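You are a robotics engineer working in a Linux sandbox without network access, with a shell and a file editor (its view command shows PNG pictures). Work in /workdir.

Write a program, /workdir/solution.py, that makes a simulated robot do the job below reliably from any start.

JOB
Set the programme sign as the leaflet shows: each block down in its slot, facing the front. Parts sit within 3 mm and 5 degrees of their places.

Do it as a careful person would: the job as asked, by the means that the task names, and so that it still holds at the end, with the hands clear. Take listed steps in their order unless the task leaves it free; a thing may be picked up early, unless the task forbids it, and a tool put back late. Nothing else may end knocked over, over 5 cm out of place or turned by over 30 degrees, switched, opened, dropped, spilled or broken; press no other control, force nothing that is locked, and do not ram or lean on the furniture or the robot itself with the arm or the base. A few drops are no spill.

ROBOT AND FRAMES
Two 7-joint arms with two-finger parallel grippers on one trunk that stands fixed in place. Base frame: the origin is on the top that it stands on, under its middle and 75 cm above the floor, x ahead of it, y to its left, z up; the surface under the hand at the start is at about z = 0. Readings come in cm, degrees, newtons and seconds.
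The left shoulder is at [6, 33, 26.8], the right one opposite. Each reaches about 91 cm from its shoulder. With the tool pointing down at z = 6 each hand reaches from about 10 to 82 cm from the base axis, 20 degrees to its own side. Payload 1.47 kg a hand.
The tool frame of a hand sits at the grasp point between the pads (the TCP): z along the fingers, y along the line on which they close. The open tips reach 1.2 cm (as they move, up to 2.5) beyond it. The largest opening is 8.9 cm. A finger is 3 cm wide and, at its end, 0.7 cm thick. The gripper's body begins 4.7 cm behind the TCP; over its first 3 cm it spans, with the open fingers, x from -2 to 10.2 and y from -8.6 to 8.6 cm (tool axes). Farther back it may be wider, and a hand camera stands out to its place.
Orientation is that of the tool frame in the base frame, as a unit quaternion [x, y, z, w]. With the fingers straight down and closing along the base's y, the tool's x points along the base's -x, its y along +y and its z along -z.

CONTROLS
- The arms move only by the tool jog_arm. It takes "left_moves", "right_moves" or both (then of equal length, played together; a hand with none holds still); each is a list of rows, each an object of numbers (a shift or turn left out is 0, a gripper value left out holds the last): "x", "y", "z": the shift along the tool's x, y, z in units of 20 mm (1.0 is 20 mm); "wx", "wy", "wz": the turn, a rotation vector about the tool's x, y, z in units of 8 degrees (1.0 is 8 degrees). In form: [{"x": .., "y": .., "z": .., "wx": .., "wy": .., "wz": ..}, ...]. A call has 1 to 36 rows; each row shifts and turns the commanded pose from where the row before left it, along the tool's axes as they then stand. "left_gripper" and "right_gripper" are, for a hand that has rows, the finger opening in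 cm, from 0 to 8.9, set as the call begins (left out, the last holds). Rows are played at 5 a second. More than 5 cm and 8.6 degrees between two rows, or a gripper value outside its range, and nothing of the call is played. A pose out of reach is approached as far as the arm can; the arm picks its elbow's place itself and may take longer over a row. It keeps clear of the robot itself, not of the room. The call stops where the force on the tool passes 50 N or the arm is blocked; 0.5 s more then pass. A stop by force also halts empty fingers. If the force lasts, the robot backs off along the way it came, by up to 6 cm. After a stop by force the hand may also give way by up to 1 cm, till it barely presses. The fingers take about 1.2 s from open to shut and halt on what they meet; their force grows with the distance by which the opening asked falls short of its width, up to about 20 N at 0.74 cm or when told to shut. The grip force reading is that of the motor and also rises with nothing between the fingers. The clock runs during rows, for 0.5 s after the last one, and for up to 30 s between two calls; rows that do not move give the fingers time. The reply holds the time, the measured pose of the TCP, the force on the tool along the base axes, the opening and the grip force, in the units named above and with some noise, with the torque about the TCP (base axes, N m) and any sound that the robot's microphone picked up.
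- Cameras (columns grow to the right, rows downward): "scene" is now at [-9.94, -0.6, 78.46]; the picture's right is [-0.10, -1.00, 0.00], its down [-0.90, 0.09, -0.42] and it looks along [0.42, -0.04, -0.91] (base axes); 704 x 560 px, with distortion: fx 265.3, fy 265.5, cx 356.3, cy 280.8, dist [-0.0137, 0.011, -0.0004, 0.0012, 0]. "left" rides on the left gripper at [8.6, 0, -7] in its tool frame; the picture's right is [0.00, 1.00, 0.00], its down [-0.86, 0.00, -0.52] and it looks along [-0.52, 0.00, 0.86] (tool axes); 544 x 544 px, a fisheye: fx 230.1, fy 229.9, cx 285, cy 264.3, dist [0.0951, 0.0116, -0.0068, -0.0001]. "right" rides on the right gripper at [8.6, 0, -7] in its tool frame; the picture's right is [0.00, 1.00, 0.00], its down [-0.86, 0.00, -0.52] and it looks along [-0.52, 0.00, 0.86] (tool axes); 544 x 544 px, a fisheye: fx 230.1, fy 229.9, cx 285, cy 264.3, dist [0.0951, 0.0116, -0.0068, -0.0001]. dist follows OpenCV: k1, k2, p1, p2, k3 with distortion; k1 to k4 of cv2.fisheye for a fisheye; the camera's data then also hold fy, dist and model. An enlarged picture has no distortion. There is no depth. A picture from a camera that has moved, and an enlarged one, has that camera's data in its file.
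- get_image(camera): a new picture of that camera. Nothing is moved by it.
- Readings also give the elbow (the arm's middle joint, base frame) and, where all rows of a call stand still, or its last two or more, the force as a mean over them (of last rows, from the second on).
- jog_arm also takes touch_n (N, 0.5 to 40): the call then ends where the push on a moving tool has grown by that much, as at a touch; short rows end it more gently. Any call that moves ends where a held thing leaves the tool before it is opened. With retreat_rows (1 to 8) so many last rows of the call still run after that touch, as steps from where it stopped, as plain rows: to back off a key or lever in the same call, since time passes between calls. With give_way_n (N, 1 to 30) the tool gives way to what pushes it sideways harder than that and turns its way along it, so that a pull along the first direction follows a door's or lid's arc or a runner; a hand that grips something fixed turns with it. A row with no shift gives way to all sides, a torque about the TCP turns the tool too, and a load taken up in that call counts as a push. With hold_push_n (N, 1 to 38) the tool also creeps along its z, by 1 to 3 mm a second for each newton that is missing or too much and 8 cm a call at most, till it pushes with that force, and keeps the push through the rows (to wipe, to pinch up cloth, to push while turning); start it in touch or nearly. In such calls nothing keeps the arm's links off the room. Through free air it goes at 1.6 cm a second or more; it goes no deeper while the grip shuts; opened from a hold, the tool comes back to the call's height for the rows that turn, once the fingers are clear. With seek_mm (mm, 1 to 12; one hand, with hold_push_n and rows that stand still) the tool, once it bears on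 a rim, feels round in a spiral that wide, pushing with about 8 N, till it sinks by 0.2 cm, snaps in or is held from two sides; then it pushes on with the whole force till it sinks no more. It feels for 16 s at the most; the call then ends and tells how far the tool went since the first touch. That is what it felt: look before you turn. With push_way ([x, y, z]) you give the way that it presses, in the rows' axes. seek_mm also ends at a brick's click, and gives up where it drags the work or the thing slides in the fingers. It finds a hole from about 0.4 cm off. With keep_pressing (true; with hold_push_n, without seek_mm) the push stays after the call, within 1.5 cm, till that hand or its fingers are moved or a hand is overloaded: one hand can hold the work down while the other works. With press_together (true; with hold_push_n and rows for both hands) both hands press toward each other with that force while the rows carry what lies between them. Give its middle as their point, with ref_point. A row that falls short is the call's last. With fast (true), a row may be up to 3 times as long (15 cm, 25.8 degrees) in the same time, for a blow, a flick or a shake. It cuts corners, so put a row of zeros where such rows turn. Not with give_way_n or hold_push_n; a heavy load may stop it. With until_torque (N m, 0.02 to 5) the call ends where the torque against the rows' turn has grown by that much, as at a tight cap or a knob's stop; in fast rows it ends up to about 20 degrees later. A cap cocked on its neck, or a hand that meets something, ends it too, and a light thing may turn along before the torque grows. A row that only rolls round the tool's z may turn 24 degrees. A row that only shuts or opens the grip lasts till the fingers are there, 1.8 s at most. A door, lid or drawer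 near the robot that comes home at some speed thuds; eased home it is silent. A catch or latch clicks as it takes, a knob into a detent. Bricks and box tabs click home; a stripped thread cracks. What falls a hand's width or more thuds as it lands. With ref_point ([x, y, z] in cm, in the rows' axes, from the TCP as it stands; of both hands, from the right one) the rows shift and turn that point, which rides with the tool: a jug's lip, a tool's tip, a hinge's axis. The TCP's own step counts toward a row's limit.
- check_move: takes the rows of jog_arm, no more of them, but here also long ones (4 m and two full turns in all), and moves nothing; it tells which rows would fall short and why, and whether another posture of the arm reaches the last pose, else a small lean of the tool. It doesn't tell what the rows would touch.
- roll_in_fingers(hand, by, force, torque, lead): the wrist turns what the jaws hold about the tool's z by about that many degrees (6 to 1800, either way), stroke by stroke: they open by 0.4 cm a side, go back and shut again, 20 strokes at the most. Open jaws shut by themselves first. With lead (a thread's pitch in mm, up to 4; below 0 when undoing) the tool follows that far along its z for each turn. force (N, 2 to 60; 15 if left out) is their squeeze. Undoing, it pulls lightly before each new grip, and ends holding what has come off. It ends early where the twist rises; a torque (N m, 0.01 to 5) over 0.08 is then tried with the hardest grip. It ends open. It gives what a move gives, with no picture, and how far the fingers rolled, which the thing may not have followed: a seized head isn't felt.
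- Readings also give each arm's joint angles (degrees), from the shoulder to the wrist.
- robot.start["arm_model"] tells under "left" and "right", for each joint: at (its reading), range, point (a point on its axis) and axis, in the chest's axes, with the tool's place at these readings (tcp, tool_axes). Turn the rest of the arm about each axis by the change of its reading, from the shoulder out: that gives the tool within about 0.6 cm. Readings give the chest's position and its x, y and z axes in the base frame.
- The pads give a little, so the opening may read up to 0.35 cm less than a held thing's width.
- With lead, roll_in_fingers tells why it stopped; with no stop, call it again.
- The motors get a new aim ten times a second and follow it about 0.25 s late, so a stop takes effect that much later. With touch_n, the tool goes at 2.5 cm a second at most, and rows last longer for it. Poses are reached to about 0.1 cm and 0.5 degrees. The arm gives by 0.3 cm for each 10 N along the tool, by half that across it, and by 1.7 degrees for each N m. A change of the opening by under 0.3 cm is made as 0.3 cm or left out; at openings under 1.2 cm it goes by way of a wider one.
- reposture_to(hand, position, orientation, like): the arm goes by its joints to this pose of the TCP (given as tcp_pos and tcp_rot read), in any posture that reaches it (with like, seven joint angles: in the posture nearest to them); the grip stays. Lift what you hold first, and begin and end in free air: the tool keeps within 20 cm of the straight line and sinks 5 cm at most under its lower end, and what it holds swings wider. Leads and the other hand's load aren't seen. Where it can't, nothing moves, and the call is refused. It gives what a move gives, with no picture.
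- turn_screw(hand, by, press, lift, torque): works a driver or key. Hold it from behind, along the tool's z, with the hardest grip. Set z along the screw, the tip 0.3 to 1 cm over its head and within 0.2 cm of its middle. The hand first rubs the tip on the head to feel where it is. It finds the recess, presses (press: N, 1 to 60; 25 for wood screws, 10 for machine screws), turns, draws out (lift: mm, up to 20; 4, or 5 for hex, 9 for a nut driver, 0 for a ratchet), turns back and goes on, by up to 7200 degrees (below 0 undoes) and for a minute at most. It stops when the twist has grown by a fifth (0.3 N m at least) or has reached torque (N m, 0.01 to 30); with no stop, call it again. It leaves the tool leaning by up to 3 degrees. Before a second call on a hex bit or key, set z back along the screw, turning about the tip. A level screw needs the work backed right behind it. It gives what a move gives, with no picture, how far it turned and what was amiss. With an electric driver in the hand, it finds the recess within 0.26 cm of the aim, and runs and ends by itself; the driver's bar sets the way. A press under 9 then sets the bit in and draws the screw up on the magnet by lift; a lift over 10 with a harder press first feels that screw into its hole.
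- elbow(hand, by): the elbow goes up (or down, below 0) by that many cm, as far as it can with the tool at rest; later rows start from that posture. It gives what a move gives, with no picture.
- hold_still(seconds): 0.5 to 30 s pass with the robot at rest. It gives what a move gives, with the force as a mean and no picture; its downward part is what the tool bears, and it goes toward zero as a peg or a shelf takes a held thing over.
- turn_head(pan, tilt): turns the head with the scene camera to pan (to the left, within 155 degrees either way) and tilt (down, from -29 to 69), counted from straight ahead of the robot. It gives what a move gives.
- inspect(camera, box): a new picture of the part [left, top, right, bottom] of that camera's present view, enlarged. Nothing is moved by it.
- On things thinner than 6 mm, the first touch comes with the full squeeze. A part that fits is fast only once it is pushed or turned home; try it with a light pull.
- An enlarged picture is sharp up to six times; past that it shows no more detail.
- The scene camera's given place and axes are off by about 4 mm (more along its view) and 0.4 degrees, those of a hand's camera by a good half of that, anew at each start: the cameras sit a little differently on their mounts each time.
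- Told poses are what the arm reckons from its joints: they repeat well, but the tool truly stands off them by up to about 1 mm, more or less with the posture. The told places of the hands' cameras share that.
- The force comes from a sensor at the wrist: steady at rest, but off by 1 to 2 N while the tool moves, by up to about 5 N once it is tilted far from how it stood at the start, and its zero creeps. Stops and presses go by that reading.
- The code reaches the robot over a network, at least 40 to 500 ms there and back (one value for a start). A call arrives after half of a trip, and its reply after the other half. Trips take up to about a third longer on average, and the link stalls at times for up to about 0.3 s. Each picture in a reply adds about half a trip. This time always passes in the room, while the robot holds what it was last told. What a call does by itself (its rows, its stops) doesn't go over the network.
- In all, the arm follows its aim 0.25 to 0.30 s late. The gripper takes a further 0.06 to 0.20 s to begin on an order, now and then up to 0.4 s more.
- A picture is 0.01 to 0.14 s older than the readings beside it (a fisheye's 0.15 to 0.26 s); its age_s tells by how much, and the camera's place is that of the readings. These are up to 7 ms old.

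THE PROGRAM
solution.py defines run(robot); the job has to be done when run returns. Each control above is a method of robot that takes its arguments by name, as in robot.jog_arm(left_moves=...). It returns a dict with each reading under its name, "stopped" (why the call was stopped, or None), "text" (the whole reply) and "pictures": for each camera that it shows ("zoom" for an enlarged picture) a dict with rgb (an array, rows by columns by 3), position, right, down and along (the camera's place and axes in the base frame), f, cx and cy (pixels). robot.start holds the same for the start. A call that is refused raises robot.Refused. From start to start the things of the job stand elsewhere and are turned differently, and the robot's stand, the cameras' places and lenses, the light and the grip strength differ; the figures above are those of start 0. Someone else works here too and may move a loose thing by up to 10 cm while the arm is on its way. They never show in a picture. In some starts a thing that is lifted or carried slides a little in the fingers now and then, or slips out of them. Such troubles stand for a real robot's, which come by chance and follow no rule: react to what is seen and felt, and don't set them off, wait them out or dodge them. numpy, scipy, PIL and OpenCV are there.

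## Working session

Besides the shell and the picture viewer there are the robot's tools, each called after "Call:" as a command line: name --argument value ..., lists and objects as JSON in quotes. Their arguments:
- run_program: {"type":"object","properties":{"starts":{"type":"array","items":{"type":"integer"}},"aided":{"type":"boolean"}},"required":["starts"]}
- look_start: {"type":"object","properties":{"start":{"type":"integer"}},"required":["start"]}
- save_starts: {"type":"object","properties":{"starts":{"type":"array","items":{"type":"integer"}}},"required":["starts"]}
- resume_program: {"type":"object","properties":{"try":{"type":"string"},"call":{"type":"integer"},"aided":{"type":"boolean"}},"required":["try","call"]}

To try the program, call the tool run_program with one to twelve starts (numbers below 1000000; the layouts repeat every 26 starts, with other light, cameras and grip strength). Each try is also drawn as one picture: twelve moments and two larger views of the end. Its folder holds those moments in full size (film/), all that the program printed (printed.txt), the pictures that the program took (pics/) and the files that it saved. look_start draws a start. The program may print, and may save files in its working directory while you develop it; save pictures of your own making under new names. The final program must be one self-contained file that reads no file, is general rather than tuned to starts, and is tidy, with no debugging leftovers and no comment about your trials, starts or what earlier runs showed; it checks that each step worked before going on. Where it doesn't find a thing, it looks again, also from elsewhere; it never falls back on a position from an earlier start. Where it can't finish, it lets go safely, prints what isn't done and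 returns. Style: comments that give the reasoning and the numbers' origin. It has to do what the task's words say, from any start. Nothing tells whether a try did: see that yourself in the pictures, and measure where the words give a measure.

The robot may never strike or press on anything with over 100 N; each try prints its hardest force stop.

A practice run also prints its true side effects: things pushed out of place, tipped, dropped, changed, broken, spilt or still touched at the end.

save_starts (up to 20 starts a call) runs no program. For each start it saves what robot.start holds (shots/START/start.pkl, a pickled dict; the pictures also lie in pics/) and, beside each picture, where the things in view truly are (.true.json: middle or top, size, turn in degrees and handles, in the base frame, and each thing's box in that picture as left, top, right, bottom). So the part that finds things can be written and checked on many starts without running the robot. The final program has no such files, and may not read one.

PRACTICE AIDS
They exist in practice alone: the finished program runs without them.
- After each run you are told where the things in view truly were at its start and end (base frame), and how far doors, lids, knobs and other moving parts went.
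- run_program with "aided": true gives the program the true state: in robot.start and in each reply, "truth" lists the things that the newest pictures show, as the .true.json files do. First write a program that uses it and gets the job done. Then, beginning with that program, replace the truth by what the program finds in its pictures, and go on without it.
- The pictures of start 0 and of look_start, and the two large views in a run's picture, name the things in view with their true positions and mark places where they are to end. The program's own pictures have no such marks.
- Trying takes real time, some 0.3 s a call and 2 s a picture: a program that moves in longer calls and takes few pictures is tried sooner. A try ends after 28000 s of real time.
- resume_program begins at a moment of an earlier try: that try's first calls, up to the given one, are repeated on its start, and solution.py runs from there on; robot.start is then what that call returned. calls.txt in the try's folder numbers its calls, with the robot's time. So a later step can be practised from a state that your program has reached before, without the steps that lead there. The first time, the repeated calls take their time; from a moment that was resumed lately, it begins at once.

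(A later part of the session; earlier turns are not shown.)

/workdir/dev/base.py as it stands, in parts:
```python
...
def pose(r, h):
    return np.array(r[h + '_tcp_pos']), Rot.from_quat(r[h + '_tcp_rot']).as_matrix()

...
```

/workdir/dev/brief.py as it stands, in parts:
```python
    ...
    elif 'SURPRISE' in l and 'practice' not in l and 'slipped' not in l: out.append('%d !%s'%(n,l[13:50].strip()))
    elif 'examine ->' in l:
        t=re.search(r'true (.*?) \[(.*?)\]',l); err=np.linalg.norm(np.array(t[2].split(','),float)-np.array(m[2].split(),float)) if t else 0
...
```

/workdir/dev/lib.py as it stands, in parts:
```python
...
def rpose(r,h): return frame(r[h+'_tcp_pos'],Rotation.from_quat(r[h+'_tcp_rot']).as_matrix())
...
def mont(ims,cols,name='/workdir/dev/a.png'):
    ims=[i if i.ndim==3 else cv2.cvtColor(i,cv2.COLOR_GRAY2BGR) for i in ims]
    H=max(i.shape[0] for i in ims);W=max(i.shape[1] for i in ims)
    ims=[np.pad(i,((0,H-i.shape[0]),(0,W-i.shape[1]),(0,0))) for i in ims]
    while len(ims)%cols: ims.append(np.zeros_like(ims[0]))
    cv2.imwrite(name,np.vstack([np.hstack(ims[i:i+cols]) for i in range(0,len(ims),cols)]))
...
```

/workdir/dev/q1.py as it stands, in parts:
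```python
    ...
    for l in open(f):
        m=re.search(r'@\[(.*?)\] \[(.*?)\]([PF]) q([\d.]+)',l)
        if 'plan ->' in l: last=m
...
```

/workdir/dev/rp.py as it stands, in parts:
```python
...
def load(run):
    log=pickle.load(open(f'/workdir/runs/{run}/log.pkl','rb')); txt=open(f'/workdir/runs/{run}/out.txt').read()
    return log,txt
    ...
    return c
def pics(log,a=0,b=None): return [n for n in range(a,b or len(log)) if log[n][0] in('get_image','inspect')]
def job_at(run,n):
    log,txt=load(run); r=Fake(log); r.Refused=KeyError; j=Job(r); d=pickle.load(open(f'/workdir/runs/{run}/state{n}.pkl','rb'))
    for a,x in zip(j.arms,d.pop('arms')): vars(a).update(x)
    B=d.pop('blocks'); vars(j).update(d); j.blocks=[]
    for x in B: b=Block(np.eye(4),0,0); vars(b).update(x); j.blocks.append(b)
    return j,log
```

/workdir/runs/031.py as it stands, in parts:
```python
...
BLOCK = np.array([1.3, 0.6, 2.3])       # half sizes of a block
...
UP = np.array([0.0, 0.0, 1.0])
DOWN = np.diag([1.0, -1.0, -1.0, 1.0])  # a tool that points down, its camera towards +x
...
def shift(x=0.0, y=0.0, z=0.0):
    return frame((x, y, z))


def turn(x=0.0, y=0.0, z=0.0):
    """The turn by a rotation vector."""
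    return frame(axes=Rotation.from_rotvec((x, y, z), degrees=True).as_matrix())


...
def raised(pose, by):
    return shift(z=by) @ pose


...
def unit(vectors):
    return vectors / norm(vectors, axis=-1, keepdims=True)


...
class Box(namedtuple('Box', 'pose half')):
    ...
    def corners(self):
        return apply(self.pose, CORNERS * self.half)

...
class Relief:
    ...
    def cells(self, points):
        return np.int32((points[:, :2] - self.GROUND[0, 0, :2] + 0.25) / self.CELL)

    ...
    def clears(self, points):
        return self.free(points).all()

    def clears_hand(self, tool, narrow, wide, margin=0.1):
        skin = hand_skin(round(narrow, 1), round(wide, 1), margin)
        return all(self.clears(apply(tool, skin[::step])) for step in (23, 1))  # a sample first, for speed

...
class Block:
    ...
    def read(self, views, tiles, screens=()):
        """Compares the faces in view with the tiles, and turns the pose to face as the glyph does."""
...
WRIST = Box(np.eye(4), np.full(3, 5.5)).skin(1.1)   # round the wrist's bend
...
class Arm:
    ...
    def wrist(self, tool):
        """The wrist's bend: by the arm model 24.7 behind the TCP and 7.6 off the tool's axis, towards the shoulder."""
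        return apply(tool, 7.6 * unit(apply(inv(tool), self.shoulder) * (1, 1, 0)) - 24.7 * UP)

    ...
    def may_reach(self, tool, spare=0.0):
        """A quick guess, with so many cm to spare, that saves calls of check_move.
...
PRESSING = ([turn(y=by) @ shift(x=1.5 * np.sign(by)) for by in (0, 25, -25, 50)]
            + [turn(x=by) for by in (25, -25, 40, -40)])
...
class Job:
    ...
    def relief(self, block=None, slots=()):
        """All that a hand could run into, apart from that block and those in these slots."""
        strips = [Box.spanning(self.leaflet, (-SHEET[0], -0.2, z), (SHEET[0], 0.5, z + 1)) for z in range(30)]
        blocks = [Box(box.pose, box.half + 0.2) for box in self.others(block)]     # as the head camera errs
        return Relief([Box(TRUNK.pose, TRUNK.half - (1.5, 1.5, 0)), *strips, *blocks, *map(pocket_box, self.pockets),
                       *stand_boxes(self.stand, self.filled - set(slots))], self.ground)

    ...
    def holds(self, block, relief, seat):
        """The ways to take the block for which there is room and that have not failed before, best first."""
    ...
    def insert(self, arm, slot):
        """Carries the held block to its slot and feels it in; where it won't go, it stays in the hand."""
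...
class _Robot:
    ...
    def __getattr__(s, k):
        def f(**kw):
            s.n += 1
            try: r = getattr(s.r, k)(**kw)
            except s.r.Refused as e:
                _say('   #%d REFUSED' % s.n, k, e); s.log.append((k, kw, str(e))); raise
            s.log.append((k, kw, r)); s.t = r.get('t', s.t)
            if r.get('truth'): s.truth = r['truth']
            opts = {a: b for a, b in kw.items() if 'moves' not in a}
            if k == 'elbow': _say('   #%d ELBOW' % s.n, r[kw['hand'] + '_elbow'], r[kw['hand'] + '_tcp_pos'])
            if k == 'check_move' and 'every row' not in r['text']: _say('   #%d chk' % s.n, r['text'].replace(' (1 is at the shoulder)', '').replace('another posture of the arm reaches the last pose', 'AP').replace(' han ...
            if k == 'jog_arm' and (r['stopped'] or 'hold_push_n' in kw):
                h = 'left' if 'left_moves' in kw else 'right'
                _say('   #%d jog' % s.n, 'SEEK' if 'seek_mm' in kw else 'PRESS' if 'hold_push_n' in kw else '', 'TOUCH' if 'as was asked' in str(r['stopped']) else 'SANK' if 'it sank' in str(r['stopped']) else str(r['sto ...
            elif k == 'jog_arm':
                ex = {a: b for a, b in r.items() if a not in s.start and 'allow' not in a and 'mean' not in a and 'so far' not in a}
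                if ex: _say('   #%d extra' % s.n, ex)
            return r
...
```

View /workdir/dev/a.png

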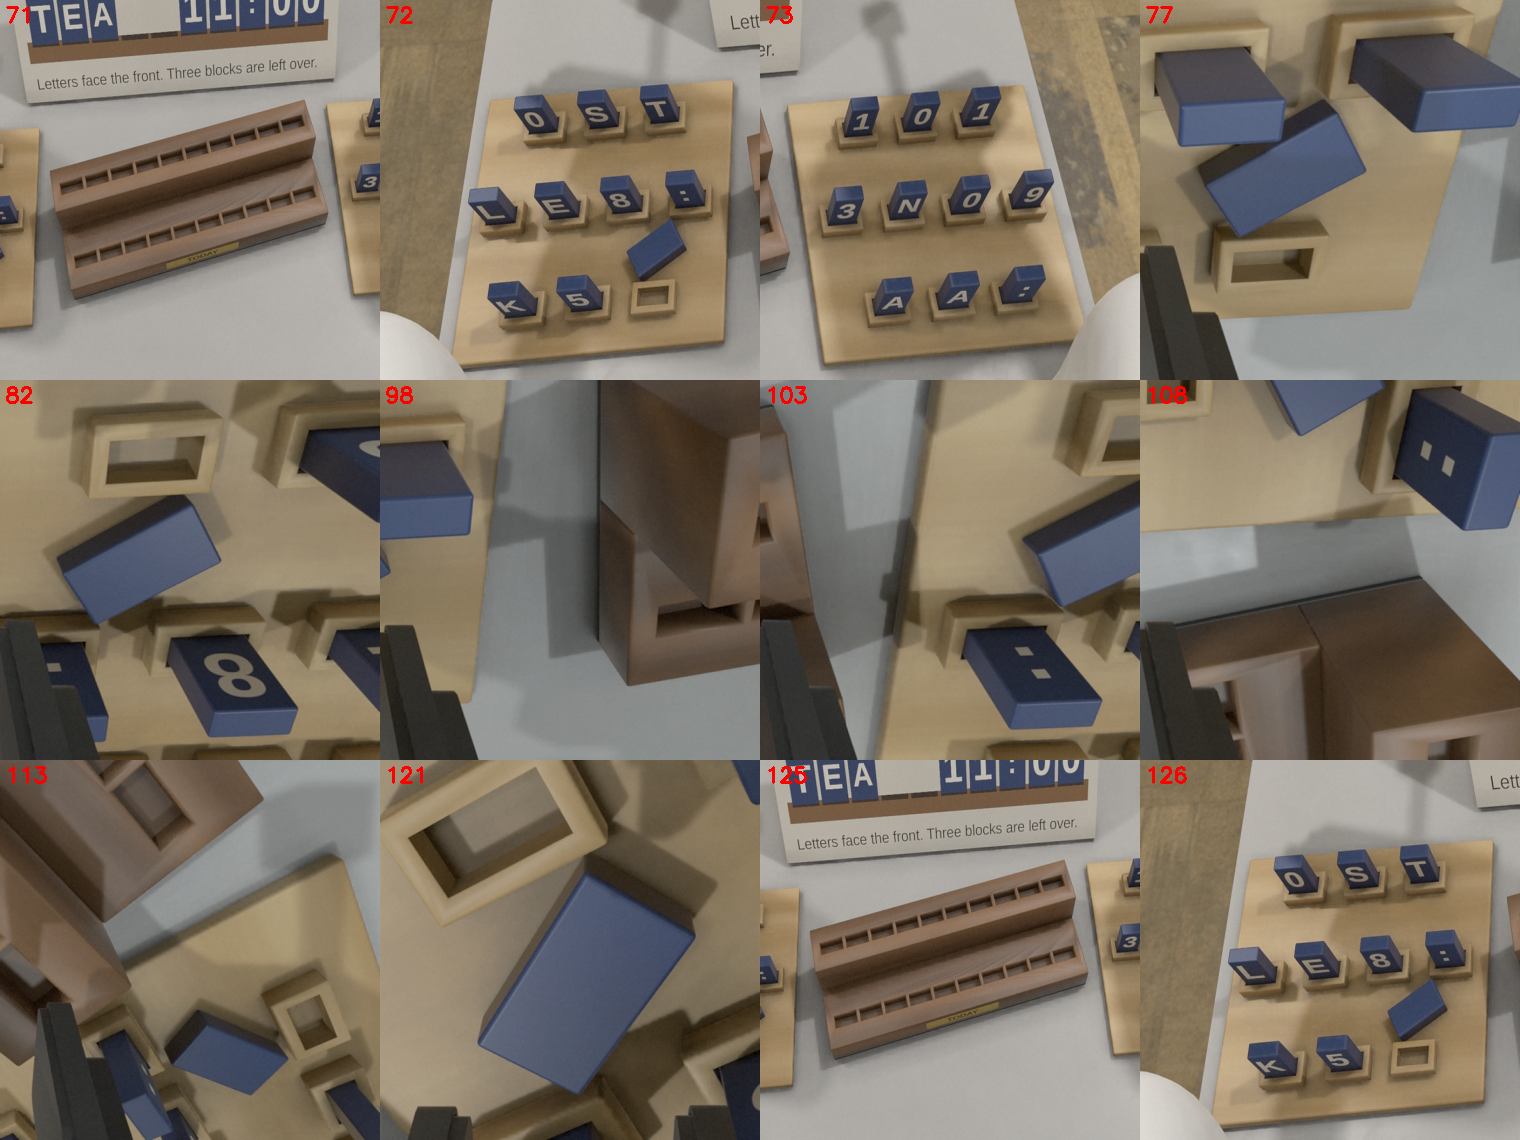

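```bash
cd /workdir; python3 - <<'E'
import sys; sys.path.insert(0,'dev')
from lib import *
import re,os
for f in sorted(glob.glob('runs/*/out.txt')):
    t=open(f).read()
    if 'drag -> True' not in t: continue
    lines=t.split('\n'); L=None
    for i,l in enumerate(lines):
        if 'drag -> True' not in l or 'PRESS' not in lines[i-1]: continue
        n=int(re.search(r'#(\d+)',lines[i-1])[1])
        if L is None: L=pickle.load(open(f.replace('out.txt','log.pkl'),'rb'))
        k,kw,r=L[n]; h='left' if 'left_moves' in kw else 'right'; a=rpose(L[n-1][2],h); b=rpose(r,h)
        prev=[x for x in lines[:i] if 'plan ->' in x][-1]; p0=np.array(re.search(r'@\[(.*?)\]',prev)[1].split(),float)
        nx=[x for x in lines[i:] if 'examine ->' in x]
        p1=np.array(re.search(r'@\[(.*?)\]',nx[0])[1].split(),float) if nx else p0*np.nan
        d=(b-a)[:3,3]
        print(f[5:-8],n,h[0],'at',p0.round(1),'toolz(xy tilt) %.0f %.0f'%tuple(np.degrees(np.arcsin(a[2,:2]))),'hand %.1f block %.1f'%(norm(d[:2]),norm((p1-p0)[:2])),'dir in tool',(a[:3,:3].T@unit(d*(1,1,0))).round(1))
E
```

```text
030_start3113 71 r at [ 33.3 -17.4   0.6] toolz(xy tilt) 0 -25 hand 2.0 block 1.9 dir in tool [ 1.  0. -0.]
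030_start3113 90 r at [ 35.2 -17.6   0.6] toolz(xy tilt) -0 -0 hand 2.1 block 2.0 dir in tool [-0. -1.  0.]
031_start4023 91 r at [25.7 25.4  1.5] toolz(xy tilt) -0 0 hand 7.1 block 0.1 dir in tool [ 0.9  0.5 -0. ]
031_start4023 144 r at [25.7 25.3  1.5] toolz(xy tilt) 0 -0 hand 4.0 block 0.1 dir in tool [ 0.9  0.5 -0. ]
031_start4023 170 r at [25.8 25.3  1.5] toolz(xy tilt) -0 -0 hand 6.9 block 1.1 dir in tool [-0.5  0.9 -0. ]
031_start4023 608 r at [ 32.4 -17.8   1. ] toolz(xy tilt) 0 -25 hand 2.0 block 0.0 dir in tool [ 1.  0. -0.]
031_start4023 650 r at [ 32.4 -17.8   1. ] toolz(xy tilt) -0 -25 hand 1.9 block 0.1 dir in tool [ 1. -0.  0.]
031_start4023 669 r at [ 32.4 -17.9   1. ] toolz(xy tilt) 0 -0 hand 1.9 block 0.2 dir in tool [ 0.  1. -0.]
031_start4023 787 r at [ 32.6 -17.7   0.6] toolz(xy tilt) 0 -25 hand 2.0 block 1.2 dir in tool [ 1.  -0.2  0.1]
031_start4023 806 r at [ 33.8 -17.4   0.5] toolz(xy tilt) 0 -25 hand 2.0 block 1.9 dir in tool [ 1.  -0.2  0.1]
031_start4023 825 r at [ 35.7 -17.3   0.6] toolz(xy tilt) 0 25 hand 4.1 block 3.9 dir in tool [-1.   0.2  0.1]
031_start4023 844 r at [ 39.6 -17.    0.6] toolz(xy tilt) -0 0 hand 2.0 block 1.7 dir in tool [0. 1. 0.]
031_start4023 1213 r at [25.8 25.1  1.5] toolz(xy tilt) 0 0 hand 4.0 block 0.0 dir in tool [0.9 0.5 0. ]
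031_start4023 1239 r at [25.8 25.1  1.5] toolz(xy tilt) 0 -0 hand 4.1 block 0.1 dir in tool [0.9 0.5 0. ]
031_start4023 1265 r at [25.8 25.   1.5] toolz(xy tilt) 0 0 hand 4.0 block 0.1 dir in tool [-0.5  0.9  0. ]
031_start4023 1291 r at [25.8 24.9  1.5] toolz(xy tilt) 0 0 hand 4.0 block 0.1 dir in tool [0.9 0.5 0. ]
031_start4023 1317 r at [25.8 24.8  1.5] toolz(xy tilt) 0 0 hand 4.2 block 0.1 dir in tool [-0.5  0.9 -0. ]
031_start4023 1343 r at [25.9 24.8  1.5] toolz(xy tilt) -0 0 hand 4.0 block 0.1 dir in tool [ 0.9  0.5 -0. ]
031_start4023 1364 r at [25.8 24.7  1.5] toolz(xy tilt) 0 -0 hand 4.0 block 0.1 dir in tool [0.9 0.5 0. ]
031_start4023 1388 l at [25.9 24.6  1.5] toolz(xy tilt) -0 -0 hand 4.0 block 0.1 dir in tool [-0.5  0.9 -0. ]
031_start4023 1409 r at [25.8 24.6  1.5] toolz(xy tilt) -0 0 hand 4.0 block 0.1 dir in tool [ 0.9  0.5 -0. ]
031_start4023 1428 l at [25.8 24.6  1.5] toolz(xy tilt) -0 -0 hand 4.0 block 0.1 dir in tool [ 0.9  0.5 -0. ]
031_start4023 1447 l at [25.9 24.5  1.5] toolz(xy tilt) 0 0 hand 4.0 block 0.0 dir in tool [0.9 0.5 0. ]
031_start4023 1466 l at [25.9 24.5  1.5] toolz(xy tilt) 0 0 hand 4.0 block 0.2 dir in tool [0.9 0.5 0. ]
031_start4023 1487 r at [25.7 24.4  1.5] toolz(xy tilt) -0 -0 hand 4.1 block 0.1 dir in tool [ 0.9  0.5 -0. ]
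031_start4023 1506 l at [25.7 24.3  1.5] toolz(xy tilt) 0 -0 hand 4.1 block 0.0 dir in tool [0.9 0.5 0. ]
031_start4023 1525 l at [25.7 24.2  1.5] toolz(xy tilt) -0 -0 hand 4.1 block 0.1 dir in tool [ 0.9  0.5 -0. ]
031_start4023 1546 r at [25.7 24.2  1.5] toolz(xy tilt) 0 0 hand 3.5 block 0.1 dir in tool [0.9 0.5 0. ]
031_start4023 1567 r at [25.7 24.1  1.5] toolz(xy tilt) 0 -0 hand 2.0 block 0.1 dir in tool [-0.9 -0.5 -0. ]
031_start4023 1591 l at [25.8 24.2  1.5] toolz(xy tilt) -0 0 hand 4.1 block 0.1 dir in tool [-0.5  0.9  0. ]
031_start4023 1610 l at [25.7 24.1  1.5] toolz(xy tilt) 0 0 hand 4.0 block 0.0 dir in tool [0.9 0.5 0. ]
031_start4023 1629 l at [25.7 24.1  1.5] toolz(xy tilt) 0 0 hand 4.0 block 0.0 dir in tool [0.9 0.5 0. ]
031_start4023 1648 l at [25.7 24.1  1.5] toolz(xy tilt) -0 -0 hand 4.0 block 0.0 dir in tool [ 0.9  0.5 -0. ]
031_start4023 1667 l at [25.7 24.1  1.5] toolz(xy tilt) -0 0 hand 4.0 block 0.1 dir in tool [ 0.9  0.5 -0. ]
```

```bash
cd /workdir; f=runs/031_start4023/out.txt; grep -n " jog" $f | grep -v "TOUCH\|SANK\|PRESS None" | cut -c1-260; echo; python3 dev/brief.py 031_start4028 | cut -c1-1800; echo;  python3 dev/brief.py 031_start4015 | cut -c1-1800
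```

```text
266:   #702 jog SEEK None [28.3, -11.49, 6.08] [2.7, -3.6, 13.8] 1.2 {'the right tool went since the ': [0.01, -0.09, -0.03]}
611:   #1546 jog PRESS stopped in row 10 (right hand): the force on the tool passed its limit at 50 N (the readings are from after the stop); the commanded pose is now the m [25.76, 20.75, 4.54] [0.5, 0.4, -0.1] 0.0 {'stops so far': '1, the hardest at 50 N'}

120 A rw1.2>up(10.0,-12.0,2.3)-108 | 135 A rw1.2>SLOT | 
165 DROP | 208 ex 3 up(26.3,-27.1,3.2)89 q1 | 230 ex : up(17.6,-41.8,3.2)-87 q1 | 270 ex ? up(24.1,22.4,3.2)87 q1 | 286 ex ? up(16.5,25.4,3.2)88 q1 | 311 ex ? up(24.8,-32.8,3.2)93 q1 | 315 : rw1.2>up(12.5,-15.0,2.3)165 | 
324 DROP | 341 ex : side(28.8,-35.4,2.3)79 q1 | 345 : rw4.6>side(12.5,-12.0,1.3)-166 | 362 : lw1.2>SLOT | 394 ex 3 up(26.3,-27.1,3.2)89 q1 | 446 ex ? up(24.1,22.4,3.2)88 q1 | 462 ex ? up(16.5,25.4,3.2)89 q1 | 477 ex ? up(24.6,-32.7,3.2)92 q.98 | 
487 DROP | 507 ex 3 up(26.3,-27.1,3.2)89 q1 | 517 ex 0 up(24.9,-38.6,3.2)-84 q.93 | 569 ex ? up(24.1,22.4,3.2)88 q1 | 585 ex ? up(16.5,25.4,3.2)89 q1 | 610 ex ? up(24.7,-32.8,3.3)93 q1 | 
644 DROP | 663 ex _ FD(20.3,-19.9,3.4)-91 q.97 | 671 _ lw2.6>up(12.5,-15.5,2.3)104 | 695 ex 0 DOWN(12.4,-15.6,2.3)-76 q.85 | 701 0 lw2.6>FD(8.0,15.5,0.6)-170 | 718 0 rw4.6>FD(13.5,-10.5,0.6)103 | 735 0 rw2.6>up(10.5,-12.5,2.3)97 | 758 ex 3 up(26.3,-27.1,3.2)89 q1 | 811 ex ? up(24.1,22.4,3.2)87 q1 | 827 ex ? up(16.6,25.4,3.2)90 q1 | 842 ex ? up(24.7,-32.7,3.2)91 q1 | 847 0 lw1.2>SLOT | 970 K rw2.6>up(11.0,-15.5,2.3)-57 | 987 K lw1.2>SLOT | 1187 ex ? up(24.1,22.4,3.2)87 q1 | 1202 ex ? up(24.7,-32.8,3.2)91 q1 | 1219 ex ? up(16.5,25.4,3.2)88 q1 | 1275 ex ? up(24.1,22.4,3.2)88 q1 | 1290 ex ? up(24.7,-32.7,3.2)91 q1 | 1307 ex ? up(16.6,25.4,3.2)89 q1


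210 DROP | 231 ex 0 up(23.3,-5.0,5.1)-92 q1 | 235 0 rw1.2>SLOT | 
290 DROP | 310 ex T FU(39.1,19.1,0.6)-158 q.77 | 310 NOPLAN T | 
320 DROP | 339 ex T FU(39.1,19.1,0.6)-158 q.73 | 339 NOPLAN T | 364 ex _ up(8.7,43.7,2.3)-6 q.48 REMOVED | 379 ex _ up(5.1,38.6,2.3)-16 q.35 REMOVED | 403 ex _ FD(7.3,41.8,0.6)55 q.23 REMOVED | 415 ex _ FD(34.6,8.7,4.2)-31 q.45 | 435 ex _ up(34.5,8.5,6.2)10 q.41 REMOVED | 472 ex _ up(7.0,14.7,2.3)6 q.23 REMOVED | 496 ex _ FD(5.0,12.2,0.6)63 q.18 REMOVED | 525 ex ? up(29.6,33.3,3.2)90 q1 | 536 ex ? up(28.1,-22.4,3.2)86 q1 | 547 ex ? up(22.1,36.2,3.2)88 q1 | 572 NOPLAN _ | 
610 DROP | 628 ex A side(30.5,39.9,3.2)-103 q1 | 648 ex _ up(36.3,12.5,2.3)-91 q.83 | 652 A lw1.2>SLOT | 677 _ lw2.6>up(15.5,10.5,2.3)109 | 701 ex S up(15.6,10.5,2.3)110 q1 | 711 ex ? FD(39.0,18.8,0.6)26~17 q.71 ERR0.3 | 763 ex ? up(28.1,-22.4,3.2)86 q1 | 774 ex ? up(29.6,33.3,3.2)91 q1 | 784 ex ? up(22.2,36.2,3.2)88 q.98 | 788 S lw1.2>SLOT | 809 NOPLAN ? | 966 ex ? up(28.1,-22.4,3.2)87 q1 | 977 ex ? up(29.6,33.3,3.2)91 q1 | 987 ex ? up(22.1,36.2,3.2)89 q1 | 1007 ex ? up(37.8,18.5,3.2)108 q.74 ERR3.0 REMOVED | 1017 ex T FU(39.1,19.0,0.6)-158 q.95 | 1017 NOPLAN T | 1074 ex ? up(28.1,-22.4,3.2)86 q1 | 1085 ex ? up(29.6,33.3,3.2)90 q1 | 1095 ex ? up(22.2,36.2,3.2)88 q.98 | 1115 ex ? up(37.8,18.5,3.2)108 q.70 ERR3.0 REMOVED | 1125 ex T FU(39.1,19.0,0.6)-158 q.95 | 1125 NOPLAN T
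```

```bash
cd /workdir; f=runs/031_start4015/out.txt; awk '/^#1125 /{p=1} p' $f | grep -v "   stand" | cut -c1-200 | head; awk '/^#310 /{p=1} /^#320 /{exit} p' $f | cut -c1-200;  awk '/^#1107 /{p=1} /^#1125 /{exit} p' $f | cut -c1-200; cat dev/rp.py; cat dev/replay.py; python3 - <<'E'
import sys; sys.path.insert(0,'dev')
from lib import *
L=pickle.load(open('runs/031_start4028/log.pkl','rb'))
ims=[]
for i,(k,kw,r) in enumerate(L):
    if i>1225 and k=='get_image' and kw['camera']!='scene' or i>1308 and k in('inspect',):
        im=cv2.resize(list(r['pictures'].values())[0]['rgb'][:,:,::-1],(500,450),interpolation=cv2.INTER_AREA); im=np.uint8(255*(im/255)**.7); cv2.putText(im,str(i),(5,22),0,.7,(0,0,255),2); ims.append(im)
mont(ims[:9],3)
E
```

```text
#1125 t2026 examine -> T@[39.15 19.04  0.56] [112.1  -0.2 -90. ]F q0.95 | true letter t block [39.1, 19.1, 0.6] yaw 112.0 tilt 90
#1125 t2026 plan -> (1, 0) T@[39.15 19.04  0.56] [112.1  -0.2 -90. ]F q0.95 None
#1125 t2026 drag -> False T@[39.15 19.04  0.56] [112.1  -0.2 -90. ]F q0.95
#1131 t2041 survey -> [28.54  5.65  0.  ] [-91.7   0.    0. ] filled 16 spots 1358: ? ? ? ?
calls 1131 real 882 truth [('stepped sign stand', [28.5, 5.7, 3.4], -91.0, 0)]
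#310 t514 examine -> T@[39.12 19.06  0.55] [112.2  -0.2 -91.4]F q0.77 | true letter t block [39.1, 19.1, 0.6] yaw 112.0 tilt 90
#310 t514 plan -> (1, 0) T@[39.12 19.06  0.55] [112.2  -0.2 -91.4]F q0.77 None
#310 t514 drag -> False T@[39.12 19.06  0.55] [112.2  -0.2 -91.4]F q0.77
#314 t532 plan -> (1, 1) A@[ 20.41 -24.93   3.2 ] [-94.3   0.1  -0.1]P q1.00 ('left', 'w1.2', '[-0.   0.   2.2] [180.    0.1   0. ]', 'SLOT', 'tilt 0')
#318 t541 feel -> err [0.05 0.04 0.02]
from lib import *
import re
def load(run):
    log=pickle.load(open(f'/workdir/runs/{run}/log.pkl','rb')); txt=open(f'/workdir/runs/{run}/out.txt').read()
    return log,txt
class Fake:
    def __init__(s,log): s.start=log[0][2]
def view_at(log,n,corr={}):
    k,kw,r=log[n]; cam=kw['camera']; st=log[0][2]
    pic=r['pictures']['zoom' if k=='inspect' else cam]
    r0=next(x[2] for x in log[n::-1] if isinstance(x[2],dict) and 'left_tcp_pos' in x[2])
    v=View(pic,colour_cast(st['pictures'][cam]['rgb']),corr.get(cam,np.eye(4)),hand_screens(rpose(r0,cam),r0[cam+'_grip_width']) if cam!='scene' else ())
    v.tool=rpose(r0,cam) if cam!='scene' else None; v.cam=cam
    return v
def corrs(txt):
    c={}
    for h,a,b in re.findall(r'calibrate -> (\w+) \[(.*?)\] \[(.*?)\]',txt):
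        c[h]=frame(np.array(a.split(),float),Rotation.from_euler('ZYX',np.array(b.split(),float),degrees=True).as_matrix())
    return c
def pics(log,a=0,b=None): return [n for n in range(a,b or len(log)) if log[n][0] in('get_image','inspect')]
def job_at(run,n):
    log,txt=load(run); r=Fake(log); r.Refused=KeyError; j=Job(r); d=pickle.load(open(f'/workdir/runs/{run}/state{n}.pkl','rb'))
    for a,x in zip(j.arms,d.pop('arms')): vars(a).update(x)
    B=d.pop('blocks'); vars(j).update(d); j.blocks=[]
    for x in B: b=Block(np.eye(4),0,0); vars(b).update(x); j.blocks.append(b)
    return j,log
# python3 replay.py RUN N [N..]: replays a logged try with the program it ran with; saves the job's state at these calls
import sys,pickle,os,numpy as np
run=sys.argv[1]; stops=sorted(map(int,sys.argv[2:])); log=pickle.load(open(f'/workdir/runs/{run}/log.pkl','rb'))
os.makedirs('/tmp/rp'+run,exist_ok=True); os.chdir('/tmp/rp'+run)
G={}; exec(compile(open('/workdir/runs/%s.py'%run[:3]).read(),'sol','exec'),G)
class Done(BaseException): pass
class R:
    class Refused(Exception): pass
    start=log[0][2]; n=0
    def __getattr__(s,k):
        def f(**kw):
            if s.n==stops[0]:
                j=G['_J'][0]; d={a:b for a,b in vars(j).items() if a not in('robot','arms','blocks','failed')}
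                d['blocks']=[vars(b) for b in j.blocks]; d['arms']=[{a:b for a,b in vars(x).items() if a not in('robot','camera')} for x in j.arms]
                pickle.dump(d,open(f'/workdir/runs/{run}/state{stops.pop(0)}.pkl','wb'))
                if not stops: os._exit(0)
            s.n+=1; assert log[s.n][0]==k,(s.n,k,log[s.n][0])
            if isinstance(log[s.n][2],str): raise s.Refused(log[s.n][2])
            return log[s.n][2]
        return f
G['run'](R())
```

View /workdir/dev/a.png

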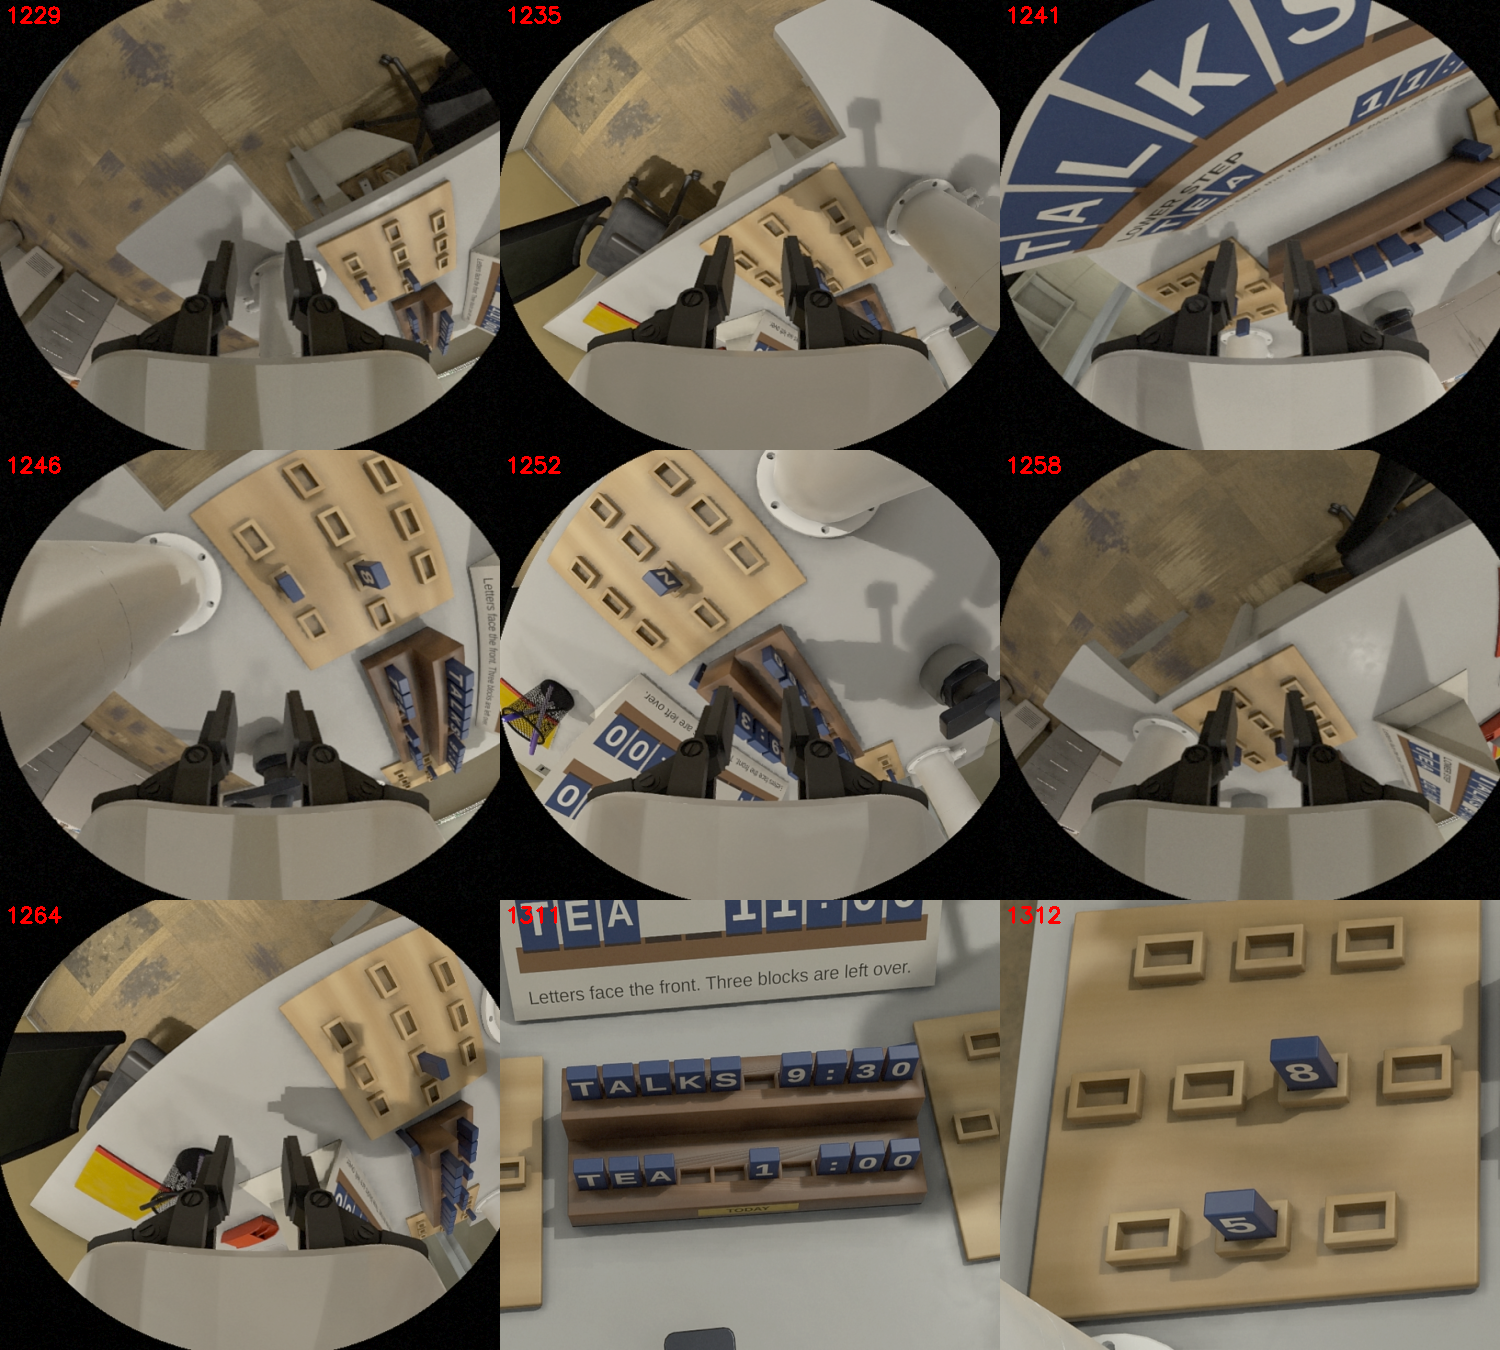

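```bash
cd /workdir/dev; export OMP_NUM_THREADS=1; time python3 replay.py 031_start4015 309 >/dev/null; cat > q9.py <<'E'
from rp import *
j,log=job_at('031_start4015',309)
b=min(j.blocks,key=lambda b:norm(b.pose[:3,3]-(39.1,19.1,.6))); print(b.pose[:3,3], j.leaflet)
b.pose=T=shift(39.12,19.06,.55)@turn(z=112.2)@turn(x=-90); r=j.relief(b); top=T[:3,3]+.6*UP
print('holds',len(list(j.holds(b,r,j.stand))))
for i,lean in enumerate(PRESSING):
    c=Counter()
    for a in j.arms:
        for yaw in range(0,360,15):
            t=raised(shift(*top)@turn(z=yaw)@DOWN@lean@shift(z=-2.5),.2)
            c[(a.name[0],r.clears_hand(t,0,0),a.may_reach(t),r.clears(a.wrist(t)+WRIST))]+=1
    print(i,{k:v for k,v in c.items() if k[1]})
im=np.uint8(np.clip(np.sqrt(r.top/30)*255,0,255)); im=cv2.cvtColor(im,cv2.COLOR_GRAY2BGR)
c=r.cells(Box(T,BLOCK).corners()); cv2.polylines(im,[cv2.convexHull(c[:,::-1])],True,(0,0,255)); x,y=c.mean(0).astype(int)
a=cv2.resize(im[x-200:x+200,y-200:y+200][::-1,::-1],None,fx=1.5,fy=1.5,interpolation=cv2.INTER_NEAREST)
mont([a,np.uint8(255*(log[pics(log,290)[0]][2]['pictures']['scene']['rgb'][:,:,::-1]/255)**.7)],2)
E
python3 q9.py
```

```text
[37.79 18.53  3.2 ] [[ 0.03  0.87  0.48 43.11]
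 [-1.    0.02  0.01  4.29]
 [ 0.   -0.48  0.88  0.  ]
 [ 0.    0.    0.    1.  ]]
holds 0
0 {}
1 {}
2 {}
3 {}
4 {}
5 {}
6 {}
7 {}
real	0m13.072s
user	0m12.743s
sys	0m0.393s
```

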